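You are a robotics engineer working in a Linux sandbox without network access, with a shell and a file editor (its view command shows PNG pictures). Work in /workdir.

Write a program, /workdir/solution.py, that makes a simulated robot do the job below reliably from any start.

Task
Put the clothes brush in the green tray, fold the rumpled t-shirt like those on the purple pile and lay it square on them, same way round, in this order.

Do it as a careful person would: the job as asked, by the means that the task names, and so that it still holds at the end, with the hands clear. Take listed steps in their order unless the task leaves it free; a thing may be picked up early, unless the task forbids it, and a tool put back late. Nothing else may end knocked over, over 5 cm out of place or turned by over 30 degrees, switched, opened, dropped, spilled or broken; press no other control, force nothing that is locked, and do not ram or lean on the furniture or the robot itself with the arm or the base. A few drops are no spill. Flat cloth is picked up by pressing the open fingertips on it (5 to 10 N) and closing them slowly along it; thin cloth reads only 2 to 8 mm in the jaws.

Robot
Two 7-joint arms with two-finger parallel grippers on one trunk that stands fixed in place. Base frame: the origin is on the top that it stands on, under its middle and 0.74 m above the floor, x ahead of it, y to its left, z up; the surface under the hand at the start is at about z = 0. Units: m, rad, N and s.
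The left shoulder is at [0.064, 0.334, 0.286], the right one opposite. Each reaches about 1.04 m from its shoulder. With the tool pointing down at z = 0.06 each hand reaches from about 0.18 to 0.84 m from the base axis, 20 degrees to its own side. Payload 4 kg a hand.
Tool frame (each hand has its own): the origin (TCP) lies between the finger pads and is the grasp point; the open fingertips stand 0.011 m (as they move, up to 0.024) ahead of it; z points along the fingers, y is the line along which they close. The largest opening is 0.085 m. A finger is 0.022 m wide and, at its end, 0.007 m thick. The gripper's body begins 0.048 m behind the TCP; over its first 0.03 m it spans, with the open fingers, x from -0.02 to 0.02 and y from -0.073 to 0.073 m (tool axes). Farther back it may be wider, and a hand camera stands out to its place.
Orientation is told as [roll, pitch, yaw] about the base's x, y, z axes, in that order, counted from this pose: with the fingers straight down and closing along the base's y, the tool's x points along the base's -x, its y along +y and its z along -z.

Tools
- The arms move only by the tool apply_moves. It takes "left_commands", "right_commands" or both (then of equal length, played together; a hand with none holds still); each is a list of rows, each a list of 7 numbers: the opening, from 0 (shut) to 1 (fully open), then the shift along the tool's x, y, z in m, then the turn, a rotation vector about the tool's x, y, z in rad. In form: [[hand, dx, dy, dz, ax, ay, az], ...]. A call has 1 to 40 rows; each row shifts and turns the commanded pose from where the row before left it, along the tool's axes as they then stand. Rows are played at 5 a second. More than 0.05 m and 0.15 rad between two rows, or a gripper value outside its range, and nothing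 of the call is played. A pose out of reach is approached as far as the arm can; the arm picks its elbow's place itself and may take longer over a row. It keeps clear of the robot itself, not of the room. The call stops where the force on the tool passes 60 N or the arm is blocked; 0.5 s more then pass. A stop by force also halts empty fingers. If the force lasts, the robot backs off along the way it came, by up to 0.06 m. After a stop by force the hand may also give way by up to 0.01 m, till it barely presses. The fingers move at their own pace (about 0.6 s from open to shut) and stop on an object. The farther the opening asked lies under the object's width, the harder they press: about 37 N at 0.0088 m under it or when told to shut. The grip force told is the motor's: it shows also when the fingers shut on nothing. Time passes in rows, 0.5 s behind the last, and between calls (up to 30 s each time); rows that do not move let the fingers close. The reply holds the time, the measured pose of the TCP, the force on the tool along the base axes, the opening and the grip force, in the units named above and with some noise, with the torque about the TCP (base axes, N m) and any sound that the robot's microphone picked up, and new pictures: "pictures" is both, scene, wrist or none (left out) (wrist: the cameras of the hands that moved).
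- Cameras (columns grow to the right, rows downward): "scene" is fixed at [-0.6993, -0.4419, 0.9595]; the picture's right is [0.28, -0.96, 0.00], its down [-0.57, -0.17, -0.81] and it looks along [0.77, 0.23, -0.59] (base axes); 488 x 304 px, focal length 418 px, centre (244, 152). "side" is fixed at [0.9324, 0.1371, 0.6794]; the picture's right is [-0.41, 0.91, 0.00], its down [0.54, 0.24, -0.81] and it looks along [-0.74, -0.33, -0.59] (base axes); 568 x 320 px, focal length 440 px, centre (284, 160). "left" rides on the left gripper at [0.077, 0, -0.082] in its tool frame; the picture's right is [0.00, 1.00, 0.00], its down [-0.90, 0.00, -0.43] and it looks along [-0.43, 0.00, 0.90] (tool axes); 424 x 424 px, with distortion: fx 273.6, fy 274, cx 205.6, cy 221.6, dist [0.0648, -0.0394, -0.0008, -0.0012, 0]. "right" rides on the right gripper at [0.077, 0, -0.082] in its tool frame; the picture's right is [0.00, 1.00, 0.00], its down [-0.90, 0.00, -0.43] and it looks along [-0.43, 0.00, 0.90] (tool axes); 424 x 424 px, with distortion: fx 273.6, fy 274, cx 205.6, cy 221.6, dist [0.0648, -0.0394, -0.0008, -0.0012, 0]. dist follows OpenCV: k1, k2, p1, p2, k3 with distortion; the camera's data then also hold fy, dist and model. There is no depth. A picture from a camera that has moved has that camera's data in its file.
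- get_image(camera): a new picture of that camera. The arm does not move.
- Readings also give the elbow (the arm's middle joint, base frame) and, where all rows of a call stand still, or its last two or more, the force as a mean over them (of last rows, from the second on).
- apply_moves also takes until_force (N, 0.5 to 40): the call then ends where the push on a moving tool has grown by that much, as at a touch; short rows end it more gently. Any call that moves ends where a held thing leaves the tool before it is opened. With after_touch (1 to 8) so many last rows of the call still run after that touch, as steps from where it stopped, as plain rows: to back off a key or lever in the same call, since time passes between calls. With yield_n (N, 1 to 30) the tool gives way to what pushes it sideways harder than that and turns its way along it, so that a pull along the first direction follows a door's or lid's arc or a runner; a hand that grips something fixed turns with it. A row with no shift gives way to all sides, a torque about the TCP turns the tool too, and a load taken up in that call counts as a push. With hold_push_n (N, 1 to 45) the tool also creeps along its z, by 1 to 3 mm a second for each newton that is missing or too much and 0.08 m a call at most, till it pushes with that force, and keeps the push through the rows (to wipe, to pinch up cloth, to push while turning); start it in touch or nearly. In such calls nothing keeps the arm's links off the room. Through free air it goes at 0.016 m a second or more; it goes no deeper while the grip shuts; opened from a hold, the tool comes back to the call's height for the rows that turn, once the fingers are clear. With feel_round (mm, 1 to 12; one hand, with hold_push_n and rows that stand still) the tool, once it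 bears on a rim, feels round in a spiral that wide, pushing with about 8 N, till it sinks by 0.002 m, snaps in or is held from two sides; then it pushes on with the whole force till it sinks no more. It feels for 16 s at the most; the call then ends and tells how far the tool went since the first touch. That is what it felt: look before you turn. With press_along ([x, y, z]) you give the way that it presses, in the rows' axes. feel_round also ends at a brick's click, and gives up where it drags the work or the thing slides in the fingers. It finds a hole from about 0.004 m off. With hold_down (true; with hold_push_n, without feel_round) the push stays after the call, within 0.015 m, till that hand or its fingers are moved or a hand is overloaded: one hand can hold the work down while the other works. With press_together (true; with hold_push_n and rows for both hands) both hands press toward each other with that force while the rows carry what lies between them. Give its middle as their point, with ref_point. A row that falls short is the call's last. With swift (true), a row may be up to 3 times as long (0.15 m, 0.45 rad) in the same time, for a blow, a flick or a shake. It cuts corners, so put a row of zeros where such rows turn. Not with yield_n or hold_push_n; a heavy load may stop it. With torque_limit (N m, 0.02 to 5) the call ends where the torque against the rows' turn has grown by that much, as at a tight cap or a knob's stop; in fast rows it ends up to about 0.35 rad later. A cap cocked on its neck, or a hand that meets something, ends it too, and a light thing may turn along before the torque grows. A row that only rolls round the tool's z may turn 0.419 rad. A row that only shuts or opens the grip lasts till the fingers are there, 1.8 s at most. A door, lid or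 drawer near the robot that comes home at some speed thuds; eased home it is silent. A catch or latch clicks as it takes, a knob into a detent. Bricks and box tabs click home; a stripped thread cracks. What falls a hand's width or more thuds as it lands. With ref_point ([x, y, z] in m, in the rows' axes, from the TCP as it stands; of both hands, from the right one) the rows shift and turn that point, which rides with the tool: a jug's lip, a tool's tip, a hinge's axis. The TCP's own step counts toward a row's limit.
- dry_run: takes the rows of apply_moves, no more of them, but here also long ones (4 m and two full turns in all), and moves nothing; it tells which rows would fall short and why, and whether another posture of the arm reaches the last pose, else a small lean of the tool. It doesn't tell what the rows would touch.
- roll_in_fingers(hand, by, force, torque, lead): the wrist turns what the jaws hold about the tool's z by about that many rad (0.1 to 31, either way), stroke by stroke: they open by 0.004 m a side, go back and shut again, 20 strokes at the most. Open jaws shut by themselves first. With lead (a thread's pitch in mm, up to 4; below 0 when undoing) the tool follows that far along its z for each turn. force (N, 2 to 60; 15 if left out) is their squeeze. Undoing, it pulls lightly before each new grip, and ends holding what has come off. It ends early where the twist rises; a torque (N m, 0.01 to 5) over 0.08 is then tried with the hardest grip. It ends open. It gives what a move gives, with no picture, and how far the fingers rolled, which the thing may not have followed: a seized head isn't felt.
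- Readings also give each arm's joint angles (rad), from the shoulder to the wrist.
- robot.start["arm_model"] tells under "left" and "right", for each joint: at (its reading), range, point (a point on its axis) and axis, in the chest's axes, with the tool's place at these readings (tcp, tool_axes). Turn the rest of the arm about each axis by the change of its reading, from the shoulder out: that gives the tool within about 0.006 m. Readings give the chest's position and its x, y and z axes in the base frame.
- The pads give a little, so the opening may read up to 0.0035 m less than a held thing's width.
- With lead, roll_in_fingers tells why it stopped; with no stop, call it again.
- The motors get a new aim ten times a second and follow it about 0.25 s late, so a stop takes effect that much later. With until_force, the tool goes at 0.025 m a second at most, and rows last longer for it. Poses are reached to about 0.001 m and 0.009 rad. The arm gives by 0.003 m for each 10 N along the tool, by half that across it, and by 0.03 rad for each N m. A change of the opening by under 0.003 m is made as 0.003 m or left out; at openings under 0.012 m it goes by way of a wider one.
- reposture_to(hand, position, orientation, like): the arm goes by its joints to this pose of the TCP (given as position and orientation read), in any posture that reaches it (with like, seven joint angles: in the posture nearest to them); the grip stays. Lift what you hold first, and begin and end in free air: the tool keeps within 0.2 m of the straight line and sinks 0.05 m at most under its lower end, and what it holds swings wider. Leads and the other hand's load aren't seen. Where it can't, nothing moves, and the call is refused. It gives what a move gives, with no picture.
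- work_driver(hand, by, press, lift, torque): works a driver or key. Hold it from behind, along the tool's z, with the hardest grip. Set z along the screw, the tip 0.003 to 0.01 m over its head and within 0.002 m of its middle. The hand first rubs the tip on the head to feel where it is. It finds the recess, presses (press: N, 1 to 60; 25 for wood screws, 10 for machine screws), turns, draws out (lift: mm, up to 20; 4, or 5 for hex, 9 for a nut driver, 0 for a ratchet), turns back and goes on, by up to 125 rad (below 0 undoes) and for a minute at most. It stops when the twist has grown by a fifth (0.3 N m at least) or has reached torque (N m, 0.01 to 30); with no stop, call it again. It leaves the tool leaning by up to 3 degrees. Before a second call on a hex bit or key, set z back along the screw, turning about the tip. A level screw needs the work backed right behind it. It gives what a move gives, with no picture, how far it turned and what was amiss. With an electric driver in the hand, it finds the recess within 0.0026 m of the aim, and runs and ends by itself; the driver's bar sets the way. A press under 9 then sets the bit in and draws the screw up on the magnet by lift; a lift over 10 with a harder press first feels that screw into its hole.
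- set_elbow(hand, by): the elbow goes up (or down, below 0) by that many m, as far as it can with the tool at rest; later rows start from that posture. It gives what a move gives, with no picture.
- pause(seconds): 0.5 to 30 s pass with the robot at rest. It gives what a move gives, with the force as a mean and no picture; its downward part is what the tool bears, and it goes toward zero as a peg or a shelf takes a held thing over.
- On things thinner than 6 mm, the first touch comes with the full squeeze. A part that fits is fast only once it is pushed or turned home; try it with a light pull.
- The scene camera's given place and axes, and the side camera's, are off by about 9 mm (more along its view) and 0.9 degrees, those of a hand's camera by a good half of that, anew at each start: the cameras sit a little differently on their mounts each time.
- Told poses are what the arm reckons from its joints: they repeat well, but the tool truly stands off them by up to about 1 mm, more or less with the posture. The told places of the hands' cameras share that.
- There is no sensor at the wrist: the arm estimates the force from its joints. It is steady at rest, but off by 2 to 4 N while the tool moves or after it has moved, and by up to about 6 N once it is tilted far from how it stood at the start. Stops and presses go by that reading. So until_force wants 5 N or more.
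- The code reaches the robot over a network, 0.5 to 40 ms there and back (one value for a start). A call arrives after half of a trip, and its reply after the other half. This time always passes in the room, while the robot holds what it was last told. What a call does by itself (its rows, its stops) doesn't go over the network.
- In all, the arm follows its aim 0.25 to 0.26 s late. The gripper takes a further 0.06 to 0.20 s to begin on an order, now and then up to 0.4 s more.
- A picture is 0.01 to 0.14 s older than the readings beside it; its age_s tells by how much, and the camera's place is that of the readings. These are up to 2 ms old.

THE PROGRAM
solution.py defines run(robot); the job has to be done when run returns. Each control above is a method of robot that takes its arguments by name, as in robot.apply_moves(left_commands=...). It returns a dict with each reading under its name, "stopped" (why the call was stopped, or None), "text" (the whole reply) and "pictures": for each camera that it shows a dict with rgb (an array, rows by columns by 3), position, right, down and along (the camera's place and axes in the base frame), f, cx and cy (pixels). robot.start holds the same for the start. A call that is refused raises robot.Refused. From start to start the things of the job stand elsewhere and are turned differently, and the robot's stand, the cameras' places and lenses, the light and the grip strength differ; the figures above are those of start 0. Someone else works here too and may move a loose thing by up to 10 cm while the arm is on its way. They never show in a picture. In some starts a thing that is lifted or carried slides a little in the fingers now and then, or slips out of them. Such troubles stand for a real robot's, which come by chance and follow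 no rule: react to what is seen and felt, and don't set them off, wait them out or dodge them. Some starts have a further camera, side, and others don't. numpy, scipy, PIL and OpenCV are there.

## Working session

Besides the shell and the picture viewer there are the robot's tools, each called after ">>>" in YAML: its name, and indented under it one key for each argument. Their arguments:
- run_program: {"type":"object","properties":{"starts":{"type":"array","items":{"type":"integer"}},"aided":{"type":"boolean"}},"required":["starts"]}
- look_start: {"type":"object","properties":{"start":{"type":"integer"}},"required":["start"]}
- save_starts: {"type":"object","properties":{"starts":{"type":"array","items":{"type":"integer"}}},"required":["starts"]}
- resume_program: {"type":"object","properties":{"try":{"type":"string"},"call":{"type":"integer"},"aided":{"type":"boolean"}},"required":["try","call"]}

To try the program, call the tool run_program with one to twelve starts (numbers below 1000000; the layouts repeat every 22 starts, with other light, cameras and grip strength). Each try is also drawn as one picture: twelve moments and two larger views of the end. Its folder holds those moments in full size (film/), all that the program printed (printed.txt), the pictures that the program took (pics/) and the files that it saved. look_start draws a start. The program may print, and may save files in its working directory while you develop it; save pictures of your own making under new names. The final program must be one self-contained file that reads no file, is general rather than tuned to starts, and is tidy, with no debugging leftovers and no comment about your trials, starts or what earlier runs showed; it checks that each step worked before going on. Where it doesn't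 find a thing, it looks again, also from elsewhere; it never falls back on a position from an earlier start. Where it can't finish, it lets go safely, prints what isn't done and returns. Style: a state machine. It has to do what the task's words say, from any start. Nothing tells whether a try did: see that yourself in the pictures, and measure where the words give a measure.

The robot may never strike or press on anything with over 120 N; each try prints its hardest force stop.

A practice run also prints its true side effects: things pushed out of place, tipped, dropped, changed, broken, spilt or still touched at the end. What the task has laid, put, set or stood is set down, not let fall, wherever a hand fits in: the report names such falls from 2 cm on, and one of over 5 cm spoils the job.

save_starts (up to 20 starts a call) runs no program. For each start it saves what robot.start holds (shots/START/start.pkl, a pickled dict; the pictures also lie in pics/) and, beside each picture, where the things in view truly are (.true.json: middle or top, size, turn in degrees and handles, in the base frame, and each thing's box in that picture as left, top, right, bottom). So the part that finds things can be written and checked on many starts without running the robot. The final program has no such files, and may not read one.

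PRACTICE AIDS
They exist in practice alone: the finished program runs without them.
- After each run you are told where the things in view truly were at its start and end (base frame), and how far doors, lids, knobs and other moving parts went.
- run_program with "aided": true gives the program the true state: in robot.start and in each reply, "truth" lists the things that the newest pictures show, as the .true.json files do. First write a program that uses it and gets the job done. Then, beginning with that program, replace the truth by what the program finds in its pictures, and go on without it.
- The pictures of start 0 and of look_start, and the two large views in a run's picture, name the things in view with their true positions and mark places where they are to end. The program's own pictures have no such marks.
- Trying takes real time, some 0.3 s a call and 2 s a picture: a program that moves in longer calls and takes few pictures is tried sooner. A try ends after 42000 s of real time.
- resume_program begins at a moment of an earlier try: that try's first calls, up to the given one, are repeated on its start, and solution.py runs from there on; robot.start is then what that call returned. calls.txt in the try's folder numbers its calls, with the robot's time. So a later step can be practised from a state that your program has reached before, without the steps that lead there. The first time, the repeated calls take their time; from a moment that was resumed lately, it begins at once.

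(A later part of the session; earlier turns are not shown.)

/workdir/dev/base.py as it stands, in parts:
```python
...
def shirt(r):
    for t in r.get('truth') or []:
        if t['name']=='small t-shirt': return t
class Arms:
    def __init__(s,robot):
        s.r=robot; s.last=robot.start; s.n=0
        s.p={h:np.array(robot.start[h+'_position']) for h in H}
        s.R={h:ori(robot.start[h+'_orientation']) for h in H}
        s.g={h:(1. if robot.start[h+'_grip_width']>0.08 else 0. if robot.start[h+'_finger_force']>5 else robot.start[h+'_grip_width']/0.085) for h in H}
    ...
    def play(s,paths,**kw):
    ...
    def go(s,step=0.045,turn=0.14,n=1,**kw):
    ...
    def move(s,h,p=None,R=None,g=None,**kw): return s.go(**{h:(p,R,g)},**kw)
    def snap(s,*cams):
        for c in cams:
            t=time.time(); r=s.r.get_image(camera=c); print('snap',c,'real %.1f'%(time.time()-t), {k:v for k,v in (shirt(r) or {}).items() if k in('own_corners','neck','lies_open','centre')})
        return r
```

>>> run_program:
  starts: [4]
  aided: true

```text
start 4: the program ran to its end; ended at 25 s after 14 calls; force stops 0; side effects: ww tee is still touched; picture: runs/005_start4/film.png
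truly, at the start (base frame, m): clothes brush middle [0.664, 0.391, 0.079], turned 36.0 degrees; green tray top [0.207, -0.101, 0.004], turned 48.0 degrees; small t-shirt middle [0.432, 0.203, 0.026], its own corners (two of the hem, then the upper outer ends) [[0.429, 0.221, 0.001], [0.394, 0.165, 0.001], [0.372, 0.129, 0.005], [0.467, 0.295, 0.001]], the middle of its top edge [0.33, 0.15, 0.001], 24% lying open; green tray middle [0.207, -0.101, 0.013], turned 48.0 degrees; folded school t-shirt middle [0.674, 0.391, 0.052], turned 25.0 degrees; folded school t-shirt middle [0.68, 0.396, 0.031], turned 26.0 degrees; folded school t-shirt middle [0.671, 0.397, 0.01], turned 23.0 degrees
truly, at the end (base frame, m): clothes brush middle [0.664, 0.391, 0.079], turned 36.0 degrees; green tray top [0.207, -0.101, 0.004], turned 48.0 degrees; small t-shirt middle [0.437, 0.214, 0.421], its own corners (two of the hem, then the upper outer ends) [[0.449, 0.253, 0.288], [0.436, 0.221, 0.286], [0.483, 0.192, 0.393], [0.381, 0.215, 0.312]], the middle of its top edge [0.465, 0.112, 0.4], 16% lying open; green tray middle [0.207, -0.101, 0.013], turned 48.0 degrees
1 None t 2.7 sim 2.7 real 2.1
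2 left [0.432 0.203 0.04 ] -> [0.4318, 0.2028, 0.0409] [0.004, 0.007, -0.005] F [0.1, -1.1, 3.1] w 0.0513 None t 4.0 sim 1.3 real 9.2
3 left [0.432 0.203 0.04 ] -> [0.4319, 0.2032, 0.0416] [0.005, 0.0, 0.002] F [-1.1, -0.1, 3.0] w 0.0079 None t 9.5 sim 5.5 real 99.0
4 left [0.432 0.203 0.6  ] -> [0.4322, 0.2033, 0.527] [-0.002, 0.0, 0.0] F [2.3, 0.1, -3.4] w 0.0079 None t 14.8 sim 5.3 real 72.9
    ['left hand out of reach, approached as far as the arm can: row 12 (row 12: joint 1, 6 at its end (1 is at the shoulder); short by 0.031 m and 0.0 rad)']
5 right [ 0.43 -0.2   0.35] -> [0.4148, -0.2177, 0.3515] [1.709, -1.332, -0.365] F [-0.9, 0.5, 3.4] w 0.0851 None t 19.6 sim 4.8 real 69.2
    ['right hand out of reach, approached as far as the arm can: row 15 (row 15: joint 2, 7 at its end (1 is at the shoulder); short by 0.007 m and 0.14 rad)']
snap right real 1.2 {'centre': [0.444, 0.202, 0.424], 'own_corners': [[0.484, 0.205, 0.291], [0.45, 0.205, 0.289], [0.441, 0.151, 0.395], [0.425, 0.255, 0.314]], 'lies_open': 0.16, 'neck': [0.352, 0.138, 0.408]}
snap scene real 0.5 {'centre': [0.444, 0.202, 0.424], 'own_corners': [[0.484, 0.205, 0.291], [0.45, 0.205, 0.289], [0.441, 0.151, 0.395], [0.425, 0.255, 0.314]], 'lies_open': 0.16, 'neck': [0.352, 0.138, 0.408]}
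snap side real 0.7 {'centre': [0.444, 0.202, 0.424], 'own_corners': [[0.484, 0.205, 0.291], [0.45, 0.205, 0.289], [0.441, 0.151, 0.395], [0.425, 0.255, 0.314]], 'lies_open': 0.16, 'neck': [0.352, 0.138, 0.408]}
snap right real 0.6 {'centre': [0.444, 0.202, 0.424], 'own_corners': [[0.484, 0.205, 0.291], [0.45, 0.205, 0.289], [0.441, 0.151, 0.395], [0.425, 0.255, 0.314]], 'lies_open': 0.16, 'neck': [0.352, 0.138, 0.408]}
6 left [0.432 0.203 0.527] -> [0.4322, 0.2034, 0.5265] [-0.003, 0.0, 1.197] F [-0.1, -0.4, -1.0] w 0.0077 None t 24.6 sim 5.0 real 36.0
snap right real 0.8 {'centre': [0.437, 0.214, 0.421], 'own_corners': [[0.449, 0.254, 0.288], [0.436, 0.221, 0.286], [0.483, 0.192, 0.393], [0.381, 0.215, 0.312]], 'lies_open': 0.16, 'neck': [0.465, 0.112, 0.4]}
snap scene real 0.3 {'centre': [0.437, 0.214, 0.421], 'own_corners': [[0.449, 0.254, 0.288], [0.436, 0.221, 0.286], [0.483, 0.192, 0.393], [0.381, 0.215, 0.312]], 'lies_open': 0.16, 'neck': [0.465, 0.112, 0.4]}
snap side real 0.6 {'centre': [0.437, 0.214, 0.421], 'own_corners': [[0.449, 0.253, 0.288], [0.436, 0.221, 0.286], [0.483, 0.192, 0.393], [0.381, 0.215, 0.312]], 'lies_open': 0.16, 'neck': [0.465, 0.112, 0.4]}
```

```bash
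cd /workdir; head -5 runs/005_start4/printed.txt | cut -c1-300; ls runs/005_start4/pics
```

```text
/workdir/runs/005_start4 True
1 left [0.432 0.203 0.2  ] -> [0.4314, 0.203, 0.2] [0.0, -0.002, 0.002] F [2.4, 2.8, 0.4] w 0.0851 None t 2.7 sim 2.7 real 2.1
1 right [ 0.35 -0.3   0.35] -> [0.3502, -0.2996, 0.3501] [0.0, 0.0, 0.0] F [0.7, 1.8, 3.4] w 0.0851 None t 2.7 sim 2.7 real 2.1
2 left [0.432 0.203 0.04 ] -> [0.4318, 0.2028, 0.0409] [0.004, 0.007, -0.005] F [0.1, -1.1, 3.1] w 0.0513 None t 4.0 sim 1.3 real 9.2
3 left [0.432 0.203 0.04 ] -> [0.4319, 0.2032, 0.0416] [0.005, 0.0, 0.002] F [-1.1, -0.1, 3.0] w 0.0079 None t 9.5 sim 5.5 real 99.0
000_left.json
000_left.png
000_right.json
000_right.png
000_scene.json
000_scene.png
000_side.json
000_side.png
008_right.json
008_right.png
009_scene.json
009_scene.png
010_side.json
010_side.png
012_right.json
012_right.png
014_right.json
014_right.png
015_scene.json
015_scene.png
016_side.json
016_side.png
```

View /workdir/runs/005_start4/film.png

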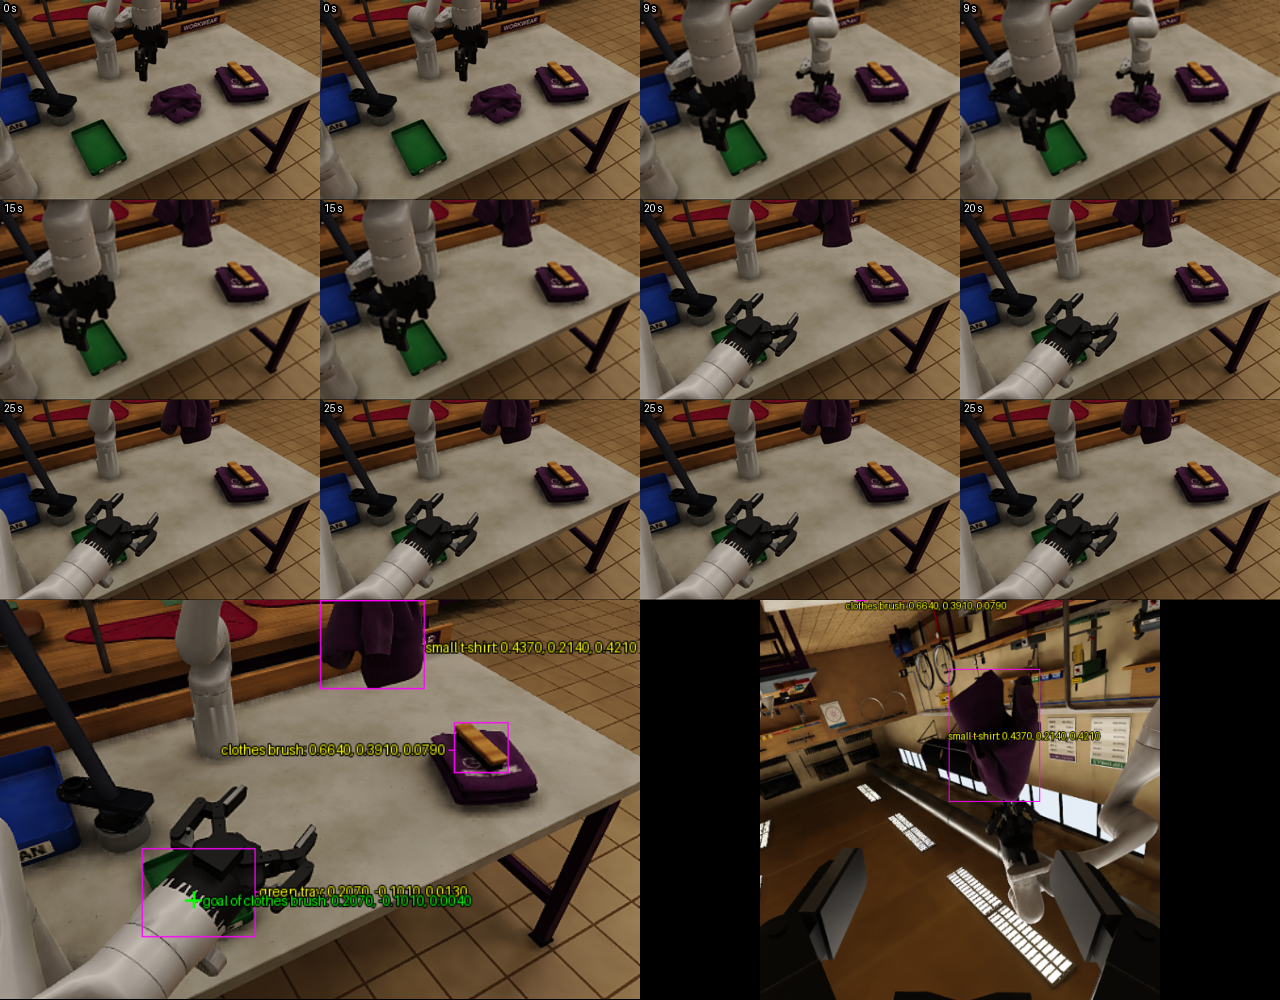

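```bash
cd /workdir; cat > tmp/kin0.py <<'E'
import pickle, numpy as np
from scipy.spatial.transform import Rotation as Rot
np.set_printoptions(precision=4,suppress=True)
st=pickle.load(open('shots/0/start.pkl','rb'))
for h in('left','right'):
    m=st['arm_model'][h]
    P=np.array(m['point']);A=np.array(m['axis']);tcp=np.array(m['tcp']);T=np.array(m['tool_axes']).T
    for i in range(6,-1,-1):
        R=Rot.from_rotvec(-A[i]*m['at'][i]).as_matrix()
        P[i+1:]=(P[i+1:]-P[i])@R.T+P[i];A[i+1:]=A[i+1:]@R.T;tcp=R@(tcp-P[i])+P[i];T=R@T
    print(P,A,tcp,T,sep='\n')
E
python3 tmp/kin0.py; python3 -c "
import cv2,numpy as np
ims=[cv2.resize(cv2.imread(f'runs/005_start4/pics/{n}.png'),None,fx=1.8,fy=1.8,interpolation=cv2.INTER_CUBIC) for n in ['008_right','014_right']]
o=np.hstack(ims)[::-1,::-1]; o=(255*(o/255.)**0.6).astype('u1')
cv2.imwrite('tmp/a.png',o)"
```

```text
[[ 0.06    0.33   -0.1283]
 [ 0.06    0.3354  0.    ]
 [ 0.06    0.3418  0.2104]
 [ 0.06    0.3354  0.4208]
 [ 0.0599  0.329   0.6292]
 [ 0.0599  0.3288  0.7351]
 [ 0.0599  0.3287  0.9026]]
[[ 0.      0.     -1.    ]
 [ 0.      0.9999  0.    ]
 [-0.0001  0.      1.    ]
 [-0.      1.     -0.    ]
 [-0.0001  0.      1.    ]
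 [ 0.      1.     -0.    ]
 [-0.0001  0.0001  1.    ]]
[0.0599 0.3287 1.0446]
[[-1.     -0.     -0.0001]
 [ 0.     -1.      0.0001]
 [-0.0001  0.0001  1.    ]]
[[ 0.06   -0.33   -0.1283]
 [ 0.06   -0.3354 -0.    ]
 [ 0.06   -0.3417  0.2104]
 [ 0.06   -0.3354  0.4208]
 [ 0.06   -0.329   0.6292]
 [ 0.06   -0.3288  0.7351]
 [ 0.06   -0.3286  0.9025]]
[[ 0.      0.      1.    ]
 [-0.      1.      0.    ]
 [ 0.      0.     -1.    ]
 [ 0.0001  1.      0.    ]
 [ 0.0001 -0.0001 -1.    ]
 [ 0.0001  1.      0.    ]
 [ 0.0001 -0.     -1.    ]]
[ 0.0599 -0.3285  1.0446]
[[-1.     -0.0001 -0.0001]
 [ 0.0001 -1.      0.    ]
 [-0.0001  0.      1.    ]]
```

View /workdir/tmp/a.png

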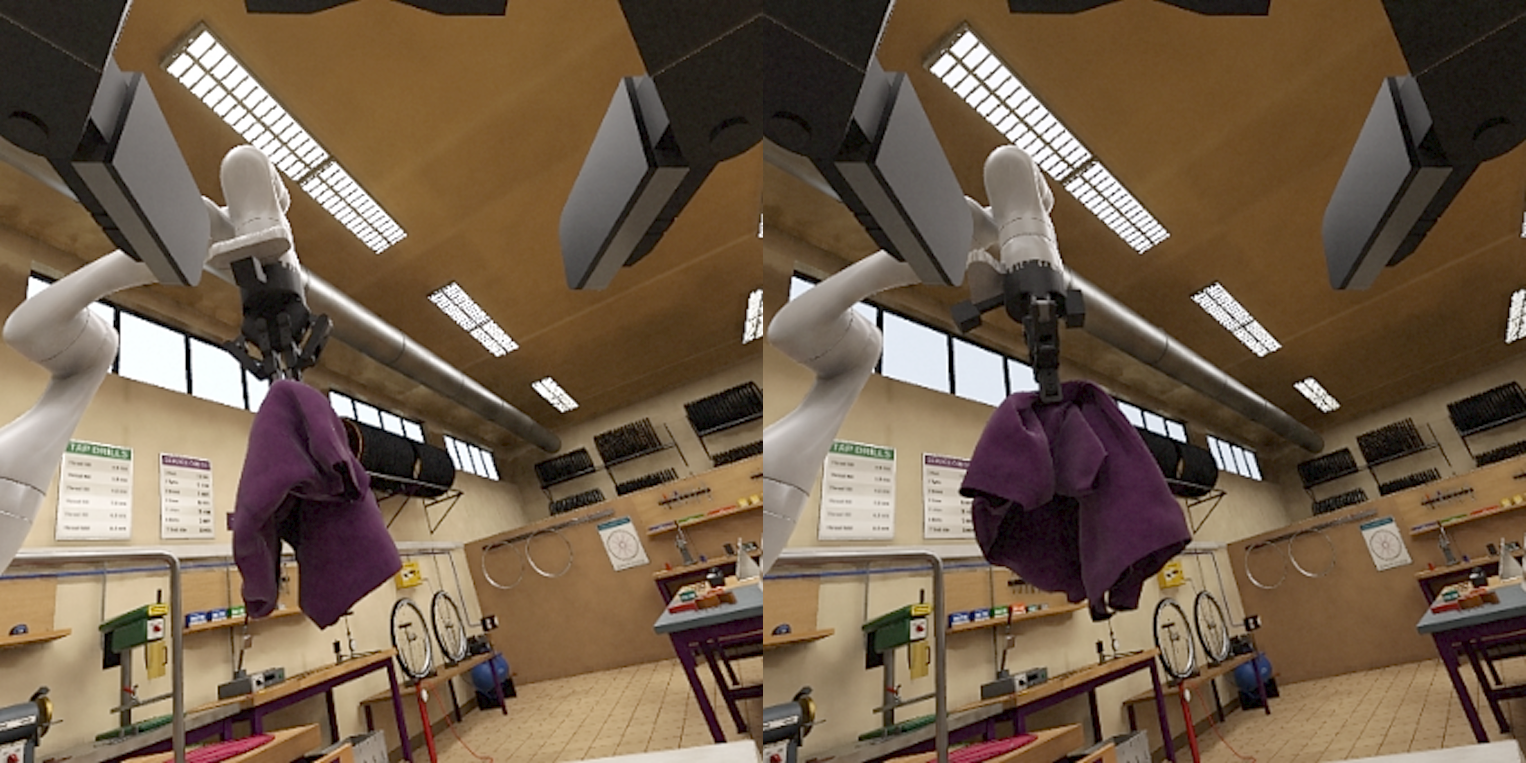

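```bash
cd /workdir; cat > dev/kin.py <<'E'
SHOULDER={'left':np.array([0.06,0.33,0.2857]),'right':np.array([0.06,-0.33,0.2857])}
SIGN={'left':np.array([-1,1,1,1,1,1,1.]),'right':np.array([1,1,-1,1,-1,1,-1.])}
L1,L2,L3=0.4208,0.3143,0.3095
LO=np.array([-3.054,-2.199,-3.054,0.035,-3.054,-2.042,-3.054]); HI=np.array([3.054,2.199,3.054,2.531,3.054,2.042,3.054])
UP=np.array([0,0,1.])
FLIP=np.diag([-1.,-1,1])
def unit(v): return v/np.maximum(np.linalg.norm(v,axis=-1,keepdims=True),1e-9)
def rz(a):
    c,s=np.cos(a),np.sin(a); o=np.zeros_like(c)
    return np.stack([c,-s,o,s,c,o,o,o,o+1],-1).reshape(*np.shape(a),3,3)
def ry(a):
    c,s=np.cos(a),np.sin(a); o=np.zeros_like(c)
    return np.stack([c,o,s,o,o+1,o,-s,o,c],-1).reshape(*np.shape(a),3,3)
def fk(h,q):
    a=np.moveaxis(q*SIGN[h],-1,0)
    R=rz(a[0])@ry(a[1]); e=SHOULDER[h]+L1*R[...,2]
    R=R@rz(a[2])@ry(a[3]); w=e+L2*R[...,2]
    R=R@rz(a[4])@ry(a[5])@rz(a[6])@FLIP
    return w+L3*R[...,2],R,e,w
SWIVEL=np.radians(np.arange(-75,76,15.))
def ik(h,p,R):
    p=np.asarray(p,float)[...,None,:]; R=R[...,None,:,:]
    w=p-L3*R[...,2]-SHOULDER[h]; d=np.linalg.norm(w,axis=-1); u=w/d[...,None]
    c=(d*d-L1*L1-L2*L2)/(2*L1*L2); q4=np.arccos(np.clip(c,-1,1))
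    side=unit(np.cross(UP,u)); up=np.cross(u,side)
    b=np.arctan2(L2*np.sin(q4),L1+L2*np.cos(q4))[...,None]
    v=np.cos(SWIVEL)[:,None]*up+np.sin(SWIVEL)[:,None]*side
    e=np.cos(b)*u+np.sin(b)*v
    out=[]
    for s2 in(1,-1):
        q1=np.arctan2(s2*e[...,1],s2*e[...,0]); q2=s2*np.arccos(e[...,2].clip(-1,1))
        A=rz(q1)@ry(q2); f=np.einsum('...ji,...j->...i',A,w)
        q3=np.arctan2(f[...,1],f[...,0]); q4b=q4+0*q3
        B=np.swapaxes(A@rz(q3)@ry(q4b),-1,-2)@R@FLIP
        for s6 in(1,-1):
            q6=s6*np.arccos(B[...,2,2].clip(-1,1))
            q5=np.arctan2(s6*B[...,1,2],s6*B[...,0,2]); q7=np.arctan2(s6*B[...,2,1],-s6*B[...,2,0])
            out.append(np.stack([q1,q2,q3,q4b,q5,q6,q7],-1))
    q=np.concatenate(out,-2)*SIGN[h]
    margin=np.minimum(q-LO,HI-q).min(-1)
    cost=np.tile(0.5*SWIVEL**2,4)+4*np.clip(0.5-np.minimum(q-LO,HI-q),0,None).__pow__(2).sum(-1)+0.05*(q[...,[2,4,6]]**2).sum(-1)
    return q,np.where((margin>0.06)&(np.abs(q[...,2])<2),cost,np.inf)
def posture(h,p,R,near=None):
    q,c=ik(h,p,R)
    if near is not None: c=c+0.1*((q-near)**2).sum(-1)
    i=c.argmin(-1)
    return np.take_along_axis(q,i[...,None,None],-2)[...,0,:],c.min(-1)
def aim(az,tilt,roll=0.):
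    az,tilt,roll=np.broadcast_arrays(az,tilt,roll)
    return rz(az)@ry(np.pi-tilt)@rz(roll)@FLIP
def azim(h,p): return np.arctan2(p[1]-SHOULDER[h][1],p[0]-SHOULDER[h][0])
def project(p,P):
    d=P-p['position']
    z=d@p['along']; z=np.where(z<0.02,np.nan,z)
    u=d@p['right']/z;v=d@p['down']/z
    if 'dist' in p:
        k1,k2,p1,p2,k3=p['dist']; r2=u*u+v*v
        f=np.where(r2>1.5,np.nan,1+k1*r2+k2*r2*r2)
        u,v=u*f+2*p1*u*v+p2*(r2+2*u*u), v*f+p1*(r2+2*v*v)+2*p2*u*v
    return np.nan_to_num(u*p['f']+p['cx'],nan=-1),np.nan_to_num(v*p.get('fy',p['f'])+p['cy'],nan=-1)
def rays(p,uv):
    K=np.array([[p['f'],0,p['cx']],[0,p.get('fy',p['f']),p['cy']],[0,0,1.]])
    n=cv2.undistortPoints(np.asarray(uv,float).reshape(-1,1,2),K,np.array(p.get('dist',[0,0,0,0.])))[:,0]
    return unit(n[:,:1]*p['right']+n[:,1:]*p['down']+p['along'])
def purple(rgb):
    f=cv2.GaussianBlur(rgb.astype('f4'),(0,0),1.0); r,g,b=f[...,0],f[...,1],f[...,2]
    return ((b-g)>0.12*(r+10))&(r>1.35*g+2)&(r>0.95*b)
def transit(a,step=0.12,jstep=0.22,**kw):
    tg={h:kw.pop(h) for h in H if h in kw}; Q={}; n=1
    for h,(p,R,g) in tg.items():
        q0=np.array(a.last[h+'_joint angles']); q1,c=posture(h,p,R,q0)
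        print('   plan',h,np.round(q1,2),'cost %.2f'%c)
        P,RR,_,_=fk(h,q0+np.linspace(0,1,21)[:,None]*(q1-q0))
        n=int(max(n,np.ceil(20*np.linalg.norm(np.diff(P,axis=0),axis=1).max()/step),np.ceil(np.abs(q1-q0).max()/jstep),np.ceil(20*Rot.from_matrix(np.swapaxes(RR[:-1],1,2)@RR[1:]).magnitude().max()/0.4)))
        Q[h]=q0,q1
    paths={}
    for h,(p,R,g) in tg.items():
        q0,q1=Q[h]; u=np.linspace(0,1,n+1)[:,None]
        P,RR,_,_=fk(h,q0+u*(q1-q0)); P=P+(1-u)*(a.p[h]-P[0])+u*(p-P[-1]); RR[-1]=R
        paths[h]=[(P[i],RR[i],a.g[h] if g is None else g) for i in range(1,n+1)]
    r=a.play(paths,swift=True,**kw)
    for h in tg: print('   got ',h,np.round(r[h+'_joint angles'],2),'rows',n)
    return r
def best(h,cands,near=None):
    P=np.array([c[0] for c in cands]);R=np.array([c[1] for c in cands])
    q,c=posture(h,P,R,near); c=c+np.array([k[2] for k in cands]); i=c.argmin()
    return P[i],R[i],c[i]
E
cat > tmp/e.py <<'E'
def other(h): return 'left' if h=='right' else 'right'
def hull_low(pics,top):
    g=np.arange(-0.16,0.16,0.005); zs=np.arange(0.06,top[2]-0.1,0.005)
    P=np.stack(np.meshgrid(top[0]+g,top[1]+g,zs,indexing='ij'),-1).reshape(-1,3)
    for p in pics:
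        m=purple(p['rgb']); u,v=project(p,P); ok=(u>=0)&(u<423)&(v>=0)&(v<423)
        P=P[ok]; P=P[m[np.rint(v[ok]).astype(int),np.rint(u[ok]).astype(int)]]
    z0=np.sort(P[:,2])[5]; L=P[P[:,2]<z0+0.008]; c=np.median(L,0)
    S=P[(np.abs(P[:,2]-z0-0.02)<0.006)&(np.linalg.norm(P[:,:2]-c[:2],axis=1)<0.04)]
    print('   low',c,z0,'slice',S.mean(0),S.std(0))
    return S.mean(0)
def regrasp(a,A,S,zlow):
    B=other(A); az=azim(B,S); sg=1 if B=='right' else -1
    pics=[]
    for k,daz in enumerate((1.1,0.3)):
        c=[]
        for d in(-.15,0,.15):
            for tilt in(0.9,1.1,1.3):
                for dist in(0.3,0.36):
                    R=aim(az+sg*(daz+d),tilt); look=R@[-0.33,0,0.94]
                    c.append((np.array([*S[:2],zlow])-dist*look-R@[0.077,0,-0.082],R,0.5*(1.3-tilt)+abs(d)))
        p,R,cost=best(B,c); transit(a,**{B:(p,R,1.)})
        r=a.snap(B); pics.append(r['pictures'][B])
    a.snap('side')
    g=hull_low(pics,a.p[A])
    c=[(g-0.1*aim(az+sg*d,t)[:,2],aim(az+sg*d,t),0.8*(1.4-t)) for d in(0,.3,.6) for t in(0.9,1.1,1.3)]
    p,R,cost=best(B,c,np.array(a.last[B+'_joint angles']))
    transit(a,**{B:(p,R,1.)}); a.snap(B)
    a.move(B,g+0.005*R[:,2]); a.snap(B)
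    a.move(B,g=0)
    return B
def run(robot):
    a=Arms(robot); t=shirt(robot.start); c=np.array(t['centre']); S=np.array([0.45,0,0.8])
    A='left' if c[1]>-0.15 and c[1]<0.1 else 'right'; B=other(A)
    park=lambda h:(SHOULDER[h]*[1,1,0]+[0.38,0.1*np.sign(SHOULDER[h][1]),0.35],aim(0.,0.5),1.)
    R=aim(azim(A,c),0.)
    transit(a,**{A:(c*[1,1,0]+[0,0,0.18],R,0.6),B:park(B)})
    a.move(A,c*[1,1,0]+[0,0,0.05])
    a.move(A,g=0)
    a.move(A,c*[1,1,0]+[0.05,0,0.3],step=0.1,swift=True)
    transit(a,**{A:(S*[1,1,0]+[0,0,0.6],aim(azim(A,S),1.0),None)})
    B=regrasp(a,A,S,0.35)
    sg=1 if A=='left' else -1
    transit(a,**{B:(S+[0,-0.06*sg,0],aim(azim(B,S),1.2),None),A:(S+[0,0.12*sg,-0.15],aim(azim(A,S)+0.2*sg,1.0),None)})
    a.move(A,g=1)
    A,B=B,A
    regrasp(a,A,a.p[A],0.28)
    sg=-sg
    transit(a,**{A:(np.array([0.45,0.2*sg,0.5]),aim(-0.5*sg,0.8),None),B:(np.array([0.45,-0.2*sg,0.5]),aim(0.5*sg,0.8),None)})
    a.snap('side','scene')
    a.go(**{A:([0.45,0.25*sg,0.5],),B:([0.45,-0.25*sg,0.5],)})
    a.snap('side','scene')
E
cat dev/base.py dev/kin.py tmp/e.py > solution.py; python3 - <<'E'
exec(open('solution.py').read())
st=pickle.load(open('shots/0/start.pkl','rb'))
for h in H:
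    q=np.array(st[h+'_joint angles']); p,R,e,w=fk(h,q); print(p,st[h+'_position'],np.round(R,2))
    q2,c=posture(h,p,R,q); print(q,np.round(q2,2),c,fk(h,q2)[0])
print(np.round(aim(0.,0.5),2))
import matplotlib
E
```

```text
[ 0.45786543 -0.04179797  0.36647529] [0.4578, -0.0443, 0.3651] [[-1.  0.  0.]
 [ 0.  1. -0.]
 [-0. -0. -1.]]
[ 0.81   0.586  0.134  0.862 -0.075  1.695  2.435] [ 0.75  0.58  0.    0.86 -0.    1.69  2.39] 0.3804355880291128 [ 0.45786543 -0.04179797  0.36647529]
[ 0.36855907 -0.50167892  0.35236504] [0.3758, -0.5023, 0.3515] [[-1.  0.  0.]
 [ 0.  1. -0.]
 [-0. -0. -1.]]
[-0.016  0.113  0.559  1.609 -0.061  1.435 -2.566] [-0.51  0.1   0.    1.61 -0.    1.43 -2.64] 0.432611424173148 [ 0.36855907 -0.50167892  0.35236504]
[[ 0.88  0.    0.48]
 [ 0.   -1.    0.  ]
 [ 0.48  0.   -0.88]]Traceback (most recent call last):
  File "<stdin>", line 7, in <module>
ModuleNotFoundError: No module named 'matplotlib'
```

>>> run_program:
  starts: [10,18,20,16]
  aided: true

```text
start 10: the program ran to its end; ended at 40 s after 33 calls; force stops 0; side effects: none; picture: runs/006_start10/film.png
truly, at the start (base frame, m): clothes brush middle [0.185, -0.535, 0.079], turned -64.0 degrees; green tray top [0.238, 0.073, 0.004], turned -50.0 degrees; small t-shirt middle [0.182, -0.176, 0.026], its own corners (two of the hem, then the upper outer ends) [[0.199, -0.182, 0.001], [0.164, -0.125, 0.001], [0.142, -0.09, 0.005], [0.249, -0.248, 0.001]], the middle of its top edge [0.179, -0.061, 0.001], 24% lying open; folded school t-shirt middle [0.183, -0.544, 0.052], turned -76.0 degrees; folded school t-shirt middle [0.189, -0.547, 0.031], turned -75.0 degrees; folded school t-shirt middle [0.193, -0.538, 0.01], turned -78.0 degrees; green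 tray middle [0.238, 0.073, 0.013], turned -50.0 degrees
truly, at the end (base frame, m): clothes brush middle [0.185, -0.535, 0.079], turned -64.0 degrees; green tray top [0.238, 0.073, 0.004], turned -50.0 degrees; small t-shirt middle [0.182, -0.176, 0.026], its own corners (two of the hem, then the upper outer ends) [[0.199, -0.182, 0.001], [0.164, -0.125, 0.001], [0.142, -0.09, 0.005], [0.249, -0.248, 0.001]], the middle of its top edge [0.179, -0.061, 0.001], 24% lying open; folded school t-shirt middle [0.183, -0.544, 0.052], turned -76.0 degrees; folded school t-shirt middle [0.189, -0.547, 0.031], turned -75.0 degrees
0.0853 None t 36.6 sim 0.7 real 0.8
    ["right hand out of reach, approached as far as the arm can: row 1 (row 1: the arm would meet the robot's body; short by 0.041 m and 0.0 rad)"]
snap right real 0.7 {'centre': [0.182, -0.176, 0.026], 'own_corners': [[0.199, -0.182, 0.001], [0.164, -0.125, 0.001], [0.142, -0.09, 0.005], [0.249, -0.248, 0.001]], 'lies_open': 0.24, 'neck': [0.179, -0.061, 0.001]}
17 right [ 0.006 -0.265  0.322] -> [0.0056, -0.2646, 0.3221] [-0.941, 0.806, -1.021] F [0.1, 3.1, 2.1] w 0.0 None t 38.2 sim 1.6 real 1.5
   plan left [-0.46 -0.31 -0.36  1.77 -0.61  1.02  0.73] cost 0.22
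   plan right [ 0.12 -0.28 -0.    1.77 -0.34  0.92  0.48] cost 0.48
18 left [0.45 0.2  0.5 ] -> [0.3464, -0.149, 0.5765] [0.188, 1.121, 2.302] F [-1.9, -2.1, 1.1] w 0.0 None t 39.1 sim 0.9 real 1.1
18 right [ 0.45 -0.2   0.5 ] -> [0.0057, -0.2646, 0.3221] [-0.942, 0.807, -1.021] F [0.0, 3.2, 2.1] w 0.0 None t 39.1 sim 0.9 real 1.1
    ["right hand out of reach, approached as far as the arm can: row 1 (row 1: the arm would meet the robot's body; short by 0.052 m and 0.279 rad)"]
   got  left [-0.74 -0.43 -1.1   1.62 -1.2   0.87  0.83] rows 9
   got  right [ 0.3   0.14 -0.05  2.37 -0.26  1.76  2.31] rows 9
snap side real 0.5 {'centre': [0.182, -0.176, 0.026], 'own_corners': [[0.199, -0.182, 0.001], [0.164, -0.125, 0.001], [0.142, -0.09, 0.005], [0.249, -0.248, 0.001]], 'lies_open': 0.24, 'neck': [0.179, -0.061, 0.001]}
snap scene real 0.3 {'centre': [0.182, -0.176, 0.026], 'own_corners': [[0.199, -0.182, 0.001], [0.164, -0.125, 0.001], [0.142, -0.09, 0.005], [0.249, -0.248, 0.001]], 'lies_open': 0.24, 'neck': [0.179, -0.061, 0.001]}
19 left [0.45 0.25 0.5 ] -> [0.3553, -0.1131, 0.57] [0.19, 1.122, 2.311] F [-1.4, -3.3, 0.6] w 0.0 None t 40.1 sim 1.0 real 1.2
19 right [ 0.45 -0.25  0.5 ] -> [0.0066, -0.2644, 0.3228] [-0.942, 0.807, -1.021] F [0.4, 2.7, 0.4] w 0.0 None t 40.1 sim 1.0 real 1.2
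    ["right hand out of reach, approached as far as the arm can: row 1 (row 1: the arm would meet the robot's body; short by 0.042 m and 0.0 rad)"]
snap side real 0.4 {'centre': [0.182, -0.176, 0.026], 'own_corners': [[0.199, -0.182, 0.001], [0.164, -0.125, 0.001], [0.142, -0.09, 0.005], [0.249, -0.248, 0.001]], 'lies_open': 0.24, 'neck': [0.179, -0.061, 0.001]}
snap scene real 0.4 {'centre': [0.182, -0.176, 0.026], 'own_corners': [[0.199, -0.182, 0.001], [0.164, -0.125, 0.001], [0.142, -0.09, 0.005], [0.249, -0.248, 0.001]], 'lies_open': 0.24, 'neck': [0.179, -0.061, 0.001]}

start 18: the program ran to its end; ended at 41 s after 33 calls; force stops 0; side effects: ww tee is still touched; picture: runs/006_start18/film.png
truly, at the start (base frame, m): clothes brush middle [0.282, -0.409, 0.079], turned -111.0 degrees; green tray top [0.203, 0.131, 0.004], turned -58.0 degrees; small t-shirt middle [0.192, -0.116, 0.026], its own corners (two of the hem, then the upper outer ends) [[0.206, -0.128, 0.001], [0.196, -0.062, 0.001], [0.189, -0.021, 0.005], [0.225, -0.209, 0.001]], the middle of its top edge [0.235, -0.009, 0.001], 24% lying open; folded school t-shirt middle [0.273, -0.414, 0.052], turned -123.0 degrees; folded school t-shirt middle [0.27, -0.418, 0.031], turned -122.0 degrees; folded school t-shirt middle [0.278, -0.416, 0.01], turned -125.0 degrees
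truly, at the end (base frame, m): clothes brush middle [0.282, -0.409, 0.079], turned -111.0 degrees; green tray top [0.203, 0.131, 0.004], turned -58.0 degrees; small t-shirt middle [0.457, 0.249, 0.385], its own corners (two of the hem, then the upper outer ends) [[0.415, 0.226, 0.33], [0.396, 0.252, 0.264], [0.388, 0.284, 0.27], [0.53, 0.208, 0.288]], the middle of its top edge [0.418, 0.273, 0.364], 16% lying open
0938, 0.1427] [0.003, 0.904, 1.763] F [-1.0, -0.7, -2.9] w 0.0851 None t 32.1 sim 2.8 real 2.6
   got  left [-0.37  0.66 -0.49  2.25 -1.45  0.6   2.74] rows 7
snap left real 0.5 {'centre': [0.446, 0.001, 0.025], 'own_corners': [[0.354, 0.025, 0.002], [0.383, -0.014, 0.001], [0.419, 0.014, 0.001], [0.436, -0.085, 0.001]], 'lies_open': 0.21, 'neck': [0.476, 0.053, 0.002]}
16 left [0.443 0.013 0.077] -> [0.4433, 0.0139, 0.077] [0.003, 0.904, 1.763] F [-0.4, -1.6, -1.3] w 0.0851 None t 34.0 sim 1.9 real 14.3
snap left real 0.7 {'centre': [0.446, 0.001, 0.025], 'own_corners': [[0.354, 0.025, 0.002], [0.383, -0.014, 0.001], [0.419, 0.014, 0.001], [0.436, -0.085, 0.001]], 'lies_open': 0.21, 'neck': [0.476, 0.053, 0.002]}
17 left [0.443 0.013 0.077] -> [0.4434, 0.014, 0.0771] [0.002, 0.904, 1.763] F [-0.4, -1.6, -1.3] w 0.0055 None t 36.0 sim 2.0 real 25.8
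   plan left [-0.46 -0.31 -0.36  1.77 -0.61  1.02  0.73] cost 0.98
   plan right [ 0.12 -0.28 -0.    1.77 -0.34  0.92  0.48] cost 0.10
18 left [0.45 0.2  0.5 ] -> [0.4507, 0.2, 0.4994] [0.003, 0.799, 2.64] F [-0.1, 0.0, -1.9] w 0.0055 None t 39.8 sim 3.8 real 39.9
18 right [ 0.45 -0.2   0.5 ] -> [0.4476, -0.2021, 0.5031] [0.004, 0.805, -2.639] F [0.1, 0.5, -0.1] w 0.0 None t 39.8 sim 3.8 real 39.9
   got  left [-0.58 -0.31 -0.42  1.76 -0.66  1.06  0.78] rows 11
   got  right [ 0.15 -0.29  0.03  1.77 -0.33  0.92  0.48] rows 11
snap side real 0.5 {'centre': [0.454, 0.194, 0.386], 'own_corners': [[0.412, 0.167, 0.334], [0.39, 0.181, 0.268], [0.379, 0.212, 0.272], [0.531, 0.151, 0.289]], 'lies_open': 0.16, 'neck': [0.415, 0.215, 0.365]}
snap scene real 0.6 {'centre': [0.454, 0.194, 0.386], 'own_corners': [[0.411, 0.167, 0.334], [0.388, 0.18, 0.269], [0.377, 0.21, 0.273], [0.53, 0.151, 0.289]], 'lies_open': 0.16, 'neck': [0.414, 0.215, 0.365]}
19 left [0.45 0.25 0.5 ] -> [0.4503, 0.2496, 0.4989] [0.005, 0.801, 2.641] F [-0.8, -1.8, -3.6] w 0.0055 None t 40.7 sim 0.9 real 7.4
19 right [ 0.45 -0.25  0.5 ] -> [0.45, -0.2499, 0.4996] [0.002, 0.805, -2.639] F [0.1, -0.4, -0.1] w 0.0 None t 40.7 sim 0.9 real 7.4
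snap side real 0.5 {'centre': [0.457, 0.252, 0.385], 'own_corners': [[0.416, 0.229, 0.33], [0.398, 0.259, 0.264], [0.39, 0.29, 0.271], [0.529, 0.213, 0.287]], 'lies_open': 0.16, 'neck': [0.418, 0.275, 0.365]}
snap scene real 0.5 {'centre': [0.457, 0.25, 0.385], 'own_corners': [[0.415, 0.227, 0.33], [0.397, 0.255, 0.264], [0.389, 0.286, 0.271], [0.53, 0.21, 0.288]], 'lies_open': 0.16, 'neck': [0.418, 0.274, 0.365]}

start 20: the program crashed; ended at 23 s after 22 calls; force stops 0; side effects: none; picture: runs/006_start20/film.png
truly, at the start (base frame, m): clothes brush middle [0.221, -0.482, 0.079], turned -74.0 degrees; green tray top [0.204, 0.148, 0.004], turned -102.0 degrees; small t-shirt middle [0.185, -0.098, 0.026], its own corners (two of the hem, then the upper outer ends) [[0.202, -0.105, 0.001], [0.17, -0.047, 0.001], [0.149, -0.01, 0.005], [0.249, -0.174, 0.001]], the middle of its top edge [0.188, 0.017, 0.001], 24% lying open; folded school t-shirt middle [0.218, -0.491, 0.052], turned -86.0 degrees; folded school t-shirt middle [0.224, -0.494, 0.031], turned -85.0 degrees; folded school t-shirt middle [0.229, -0.489, 0.01], turned -88.0 degrees
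truly, at the end (base frame, m): clothes brush middle [0.221, -0.482, 0.079], turned -74.0 degrees; green tray top [0.204, 0.148, 0.004], turned -102.0 degrees; small t-shirt middle [0.441, 0.05, 0.024], its own corners (two of the hem, then the upper outer ends) [[0.315, 0.026, 0.004], [0.451, -0.024, 0.001], [0.428, 0.027, 0.001], [0.4, 0.161, 0.001]], the middle of its top edge [0.454, 0.118, 0.038], 22% lying open; green tray middle [0.204, 0.148, 0.013], turned -102.0 degrees; laundry tray middle [0.46, 0.5, 0.03], turned 0.0 degrees
d one']
   got  left [ 1.1  -0.24  0.34  1.46  0.23  1.1  -0.17] rows 7
   got  right [ 0.46  0.39 -0.11  1.17 -0.36  0.92  0.55] rows 7
12 left [0.425 0.093 0.589] -> [0.4392, 0.0698, 0.6423] [0.011, 1.007, 2.541] F [-1.8, -0.3, 1.2] w 0.0507 stopped in row 1 (right hand): the arm was blocked; the commanded pose is now the measured one t 21.3 sim 0.7 real 13.0
    ['stops so far: 2', 'stopped in row 1 (right hand): the arm was blocked; the commanded pose is now the measured one']
   plan left [-0.72  0.76 -0.37  1.38 -0.94  1.62  2.12] cost 1.52
13 left [0.562 0.302 0.355] -> [0.4401, 0.0695, 0.6382] [0.004, 0.999, 2.531] F [0.6, -3.8, -3.2] w 0.0846 stopped in row 1 (right hand): the arm was blocked; the commanded pose is now the measured one t 22.0 sim 0.7 real 8.8
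    ['stops so far: 3', 'stopped in row 1 (right hand): the arm was blocked; the commanded pose is now the measured one']
   got  left [ 1.08 -0.25  0.32  1.45  0.22  0.94 -0.15] rows 11
snap left real 1.1 {'centre': [0.459, 0.047, 0.448], 'own_corners': [[0.373, -0.03, 0.476], [0.457, -0.01, 0.325], [0.429, 0.02, 0.26], [0.495, 0.12, 0.483]], 'lies_open': 0.13, 'neck': [0.541, 0.058, 0.401]}
   plan left [ 0.82 -0.4   0.65  1.92 -0.3   0.78  0.71] cost 0.34
14 left [0.442 0.228 0.472] -> [0.4424, 0.2277, 0.473] [0.009, 0.911, 2.459] F [0.4, -0.4, 0.8] w 0.085 None t 23.4 sim 1.4 real 15.7
    ['stops so far: 3']
   got  left [ 1.19 -0.57  0.74  1.95  0.16  0.74  0.27] rows 4
snap left real 1.2 {'centre': [0.441, 0.05, 0.024], 'own_corners': [[0.315, 0.026, 0.004], [0.451, -0.024, 0.001], [0.428, 0.027, 0.001], [0.4, 0.161, 0.001]], 'lies_open': 0.22, 'neck': [0.454, 0.118, 0.038]}
snap side real 0.9 {'centre': [0.441, 0.05, 0.024], 'own_corners': [[0.315, 0.026, 0.004], [0.451, -0.024, 0.001], [0.428, 0.027, 0.001], [0.4, 0.161, 0.001]], 'lies_open': 0.22, 'neck': [0.454, 0.118, 0.038]}
Traceback (most recent call last):
  File "solution.py", line 186, in run
    regrasp(a,A,a.p[A],0.28)
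    ~~~~~~~^^^^^^^^^^^^^^^^^
  File "solution.py", line 164, in regrasp
    g=hull_low(pics,a.p[A])
  File "solution.py", line 147, in hull_low
    z0=np.sort(P[:,2])[5]; L=P[P[:,2]<z0+0.008]; c=np.median(L,0)
       ~~~~~~~~~~~~~~~^^^
IndexError: index 5 is out of bounds for axis 0 with size 0

start 16: the program ran to its end; ended at 39 s after 33 calls; force stops 2, the hardest at 68 N; side effects: none; picture: runs/006_start16/film.png
truly, at the start (base frame, m): clothes brush middle [0.235, -0.526, 0.079], turned -68.0 degrees; green tray top [0.192, 0.122, 0.004], turned -123.0 degrees; small t-shirt middle [0.142, -0.143, 0.026], its own corners (two of the hem, then the upper outer ends) [[0.159, -0.15, 0.001], [0.13, -0.09, 0.001], [0.111, -0.053, 0.005], [0.202, -0.221, 0.001]], the middle of its top edge [0.15, -0.028, 0.001], 24% lying open; folded school t-shirt middle [0.232, -0.536, 0.052], turned -79.0 degrees; folded school t-shirt middle [0.239, -0.536, 0.031], turned -78.0 degrees; folded school t-shirt middle [0.243, -0.529, 0.01], turned -81.0 degrees
truly, at the end (base frame, m): clothes brush middle [0.235, -0.526, 0.079], turned -68.0 degrees; green tray top [0.192, 0.122, 0.004], turned -123.0 degrees; small t-shirt middle [0.418, 0.256, 0.019], its own corners (two of the hem, then the upper outer ends) [[0.332, 0.128, 0.002], [0.277, 0.328, 0.005], [0.317, 0.291, 0.001], [0.579, 0.279, 0.001]], the middle of its top edge [0.497, 0.355, 0.064], 33% lying open
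 limit at 68 N (the readings are from after the stop) (hand on the other arm); the commanded pose is now the measured one t 31.7 sim 1.4 real 1.5
    ['stops so far: 3, the hardest at 68 N', 'stopped in row 5 (right hand): the force on the tool passed its limit at 68 N (the readings are from after the stop) (hand on the other arm); the commanded pose is now the measured one']
snap left real 0.4 {'centre': [0.418, 0.256, 0.019], 'own_corners': [[0.332, 0.128, 0.002], [0.277, 0.328, 0.005], [0.317, 0.291, 0.001], [0.579, 0.279, 0.001]], 'lies_open': 0.33, 'neck': [0.497, 0.355, 0.064]}
17 left [0.641 0.07  0.271] -> [0.6426, 0.071, 0.2746] [0.056, 1.253, 2.827] F [-4.4, 0.2, 1.7] w 0.0 None t 33.0 sim 1.3 real 1.3
    ['stops so far: 3, the hardest at 68 N']
   plan left [ 0.7  -0.31  0.36  1.77 -0.03  0.88  0.2 ] cost 0.55
   plan right [ 0.12 -0.28 -0.    1.77 -0.34  0.92  0.48] cost 0.14
18 left [0.45 0.2  0.5 ] -> [0.4563, 0.1987, 0.5007] [0.012, 0.782, 2.646] F [-1.0, 0.4, -1.0] w 0.0 None t 37.2 sim 4.2 real 4.7
18 right [ 0.45 -0.2   0.5 ] -> [0.4458, -0.1962, 0.4995] [0.005, 0.801, -2.63] F [-0.1, -0.8, 1.2] w 0.0 None t 37.2 sim 4.2 real 4.7
    ['stops so far: 3, the hardest at 68 N']
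   got  left [ 0.29 -0.26  0.12  1.74 -0.27  0.93  0.42] rows 8
   got  right [ 0.44 -0.3   0.19  1.78 -0.18  0.88  0.33] rows 8
snap side real 0.4 {'centre': [0.418, 0.256, 0.019], 'own_corners': [[0.332, 0.128, 0.002], [0.277, 0.328, 0.005], [0.317, 0.291, 0.001], [0.579, 0.279, 0.001]], 'lies_open': 0.33, 'neck': [0.497, 0.355, 0.064]}
snap scene real 0.3 {'centre': [0.418, 0.256, 0.019], 'own_corners': [[0.332, 0.128, 0.002], [0.277, 0.328, 0.005], [0.317, 0.291, 0.001], [0.579, 0.279, 0.001]], 'lies_open': 0.33, 'neck': [0.497, 0.355, 0.064]}
19 left [0.45 0.25 0.5 ] -> [0.4492, 0.2493, 0.5008] [0.01, 0.782, 2.646] F [-0.2, -0.7, -0.2] w 0.0 None t 39.0 sim 1.8 real 1.9
19 right [ 0.45 -0.25  0.5 ] -> [0.4505, -0.2501, 0.5002] [0.007, 0.801, -2.63] F [0.5, -2.2, 0.6] w 0.0 None t 39.0 sim 1.8 real 1.9
    ['stops so far: 3, the hardest at 68 N']
snap side real 0.4 {'centre': [0.418, 0.256, 0.019], 'own_corners': [[0.332, 0.128, 0.002], [0.277, 0.328, 0.005], [0.317, 0.291, 0.001], [0.579, 0.279, 0.001]], 'lies_open': 0.33, 'neck': [0.497, 0.355, 0.064]}
snap scene real 0.3 {'centre': [0.418, 0.256, 0.019], 'own_corners': [[0.332, 0.128, 0.002], [0.277, 0.328, 0.005], [0.317, 0.291, 0.001], [0.579, 0.279, 0.001]], 'lies_open': 0.33, 'neck': [0.497, 0.355, 0.064]}
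```

```bash
cd /workdir; ls -l --time-style=full-iso runs/*/solution.py runs/*/film.png
```

```text
-rw-r--r-- 1 agent agent 1407519 1970-01-01 00:00:00.000000000 +0000 runs/004_start0/film.png
-rw-r--r-- 1 agent agent    2555 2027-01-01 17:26:23.385364187 +0000 runs/004_start0/solution.py
-rw-r--r-- 1 agent agent 1072509 1970-01-01 00:00:00.000000000 +0000 runs/005_start4/film.png
-rw-r--r-- 1 agent agent    3479 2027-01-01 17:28:40.007645191 +0000 runs/005_start4/solution.py
-rw-r--r-- 1 agent agent 1347583 1970-01-01 00:00:00.000000000 +0000 runs/006_start10/film.png
-rw-r--r-- 1 agent agent   10041 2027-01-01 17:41:08.620521589 +0000 runs/006_start10/solution.py
-rw-r--r-- 1 agent agent 1306202 1970-01-01 00:00:00.000000000 +0000 runs/006_start16/film.png
-rw-r--r-- 1 agent agent   10041 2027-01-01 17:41:10.173665953 +0000 runs/006_start16/solution.py
-rw-r--r-- 1 agent agent 1240127 1970-01-01 00:00:00.000000000 +0000 runs/006_start18/film.png
-rw-r--r-- 1 agent agent   10041 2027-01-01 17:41:10.372760627 +0000 runs/006_start18/solution.py
-rw-r--r-- 1 agent agent 1070360 1970-01-01 00:00:00.000000000 +0000 runs/006_start20/film.png
-rw-r--r-- 1 agent agent   10041 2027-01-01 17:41:10.460796013 +0000 runs/006_start20/solution.py
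```

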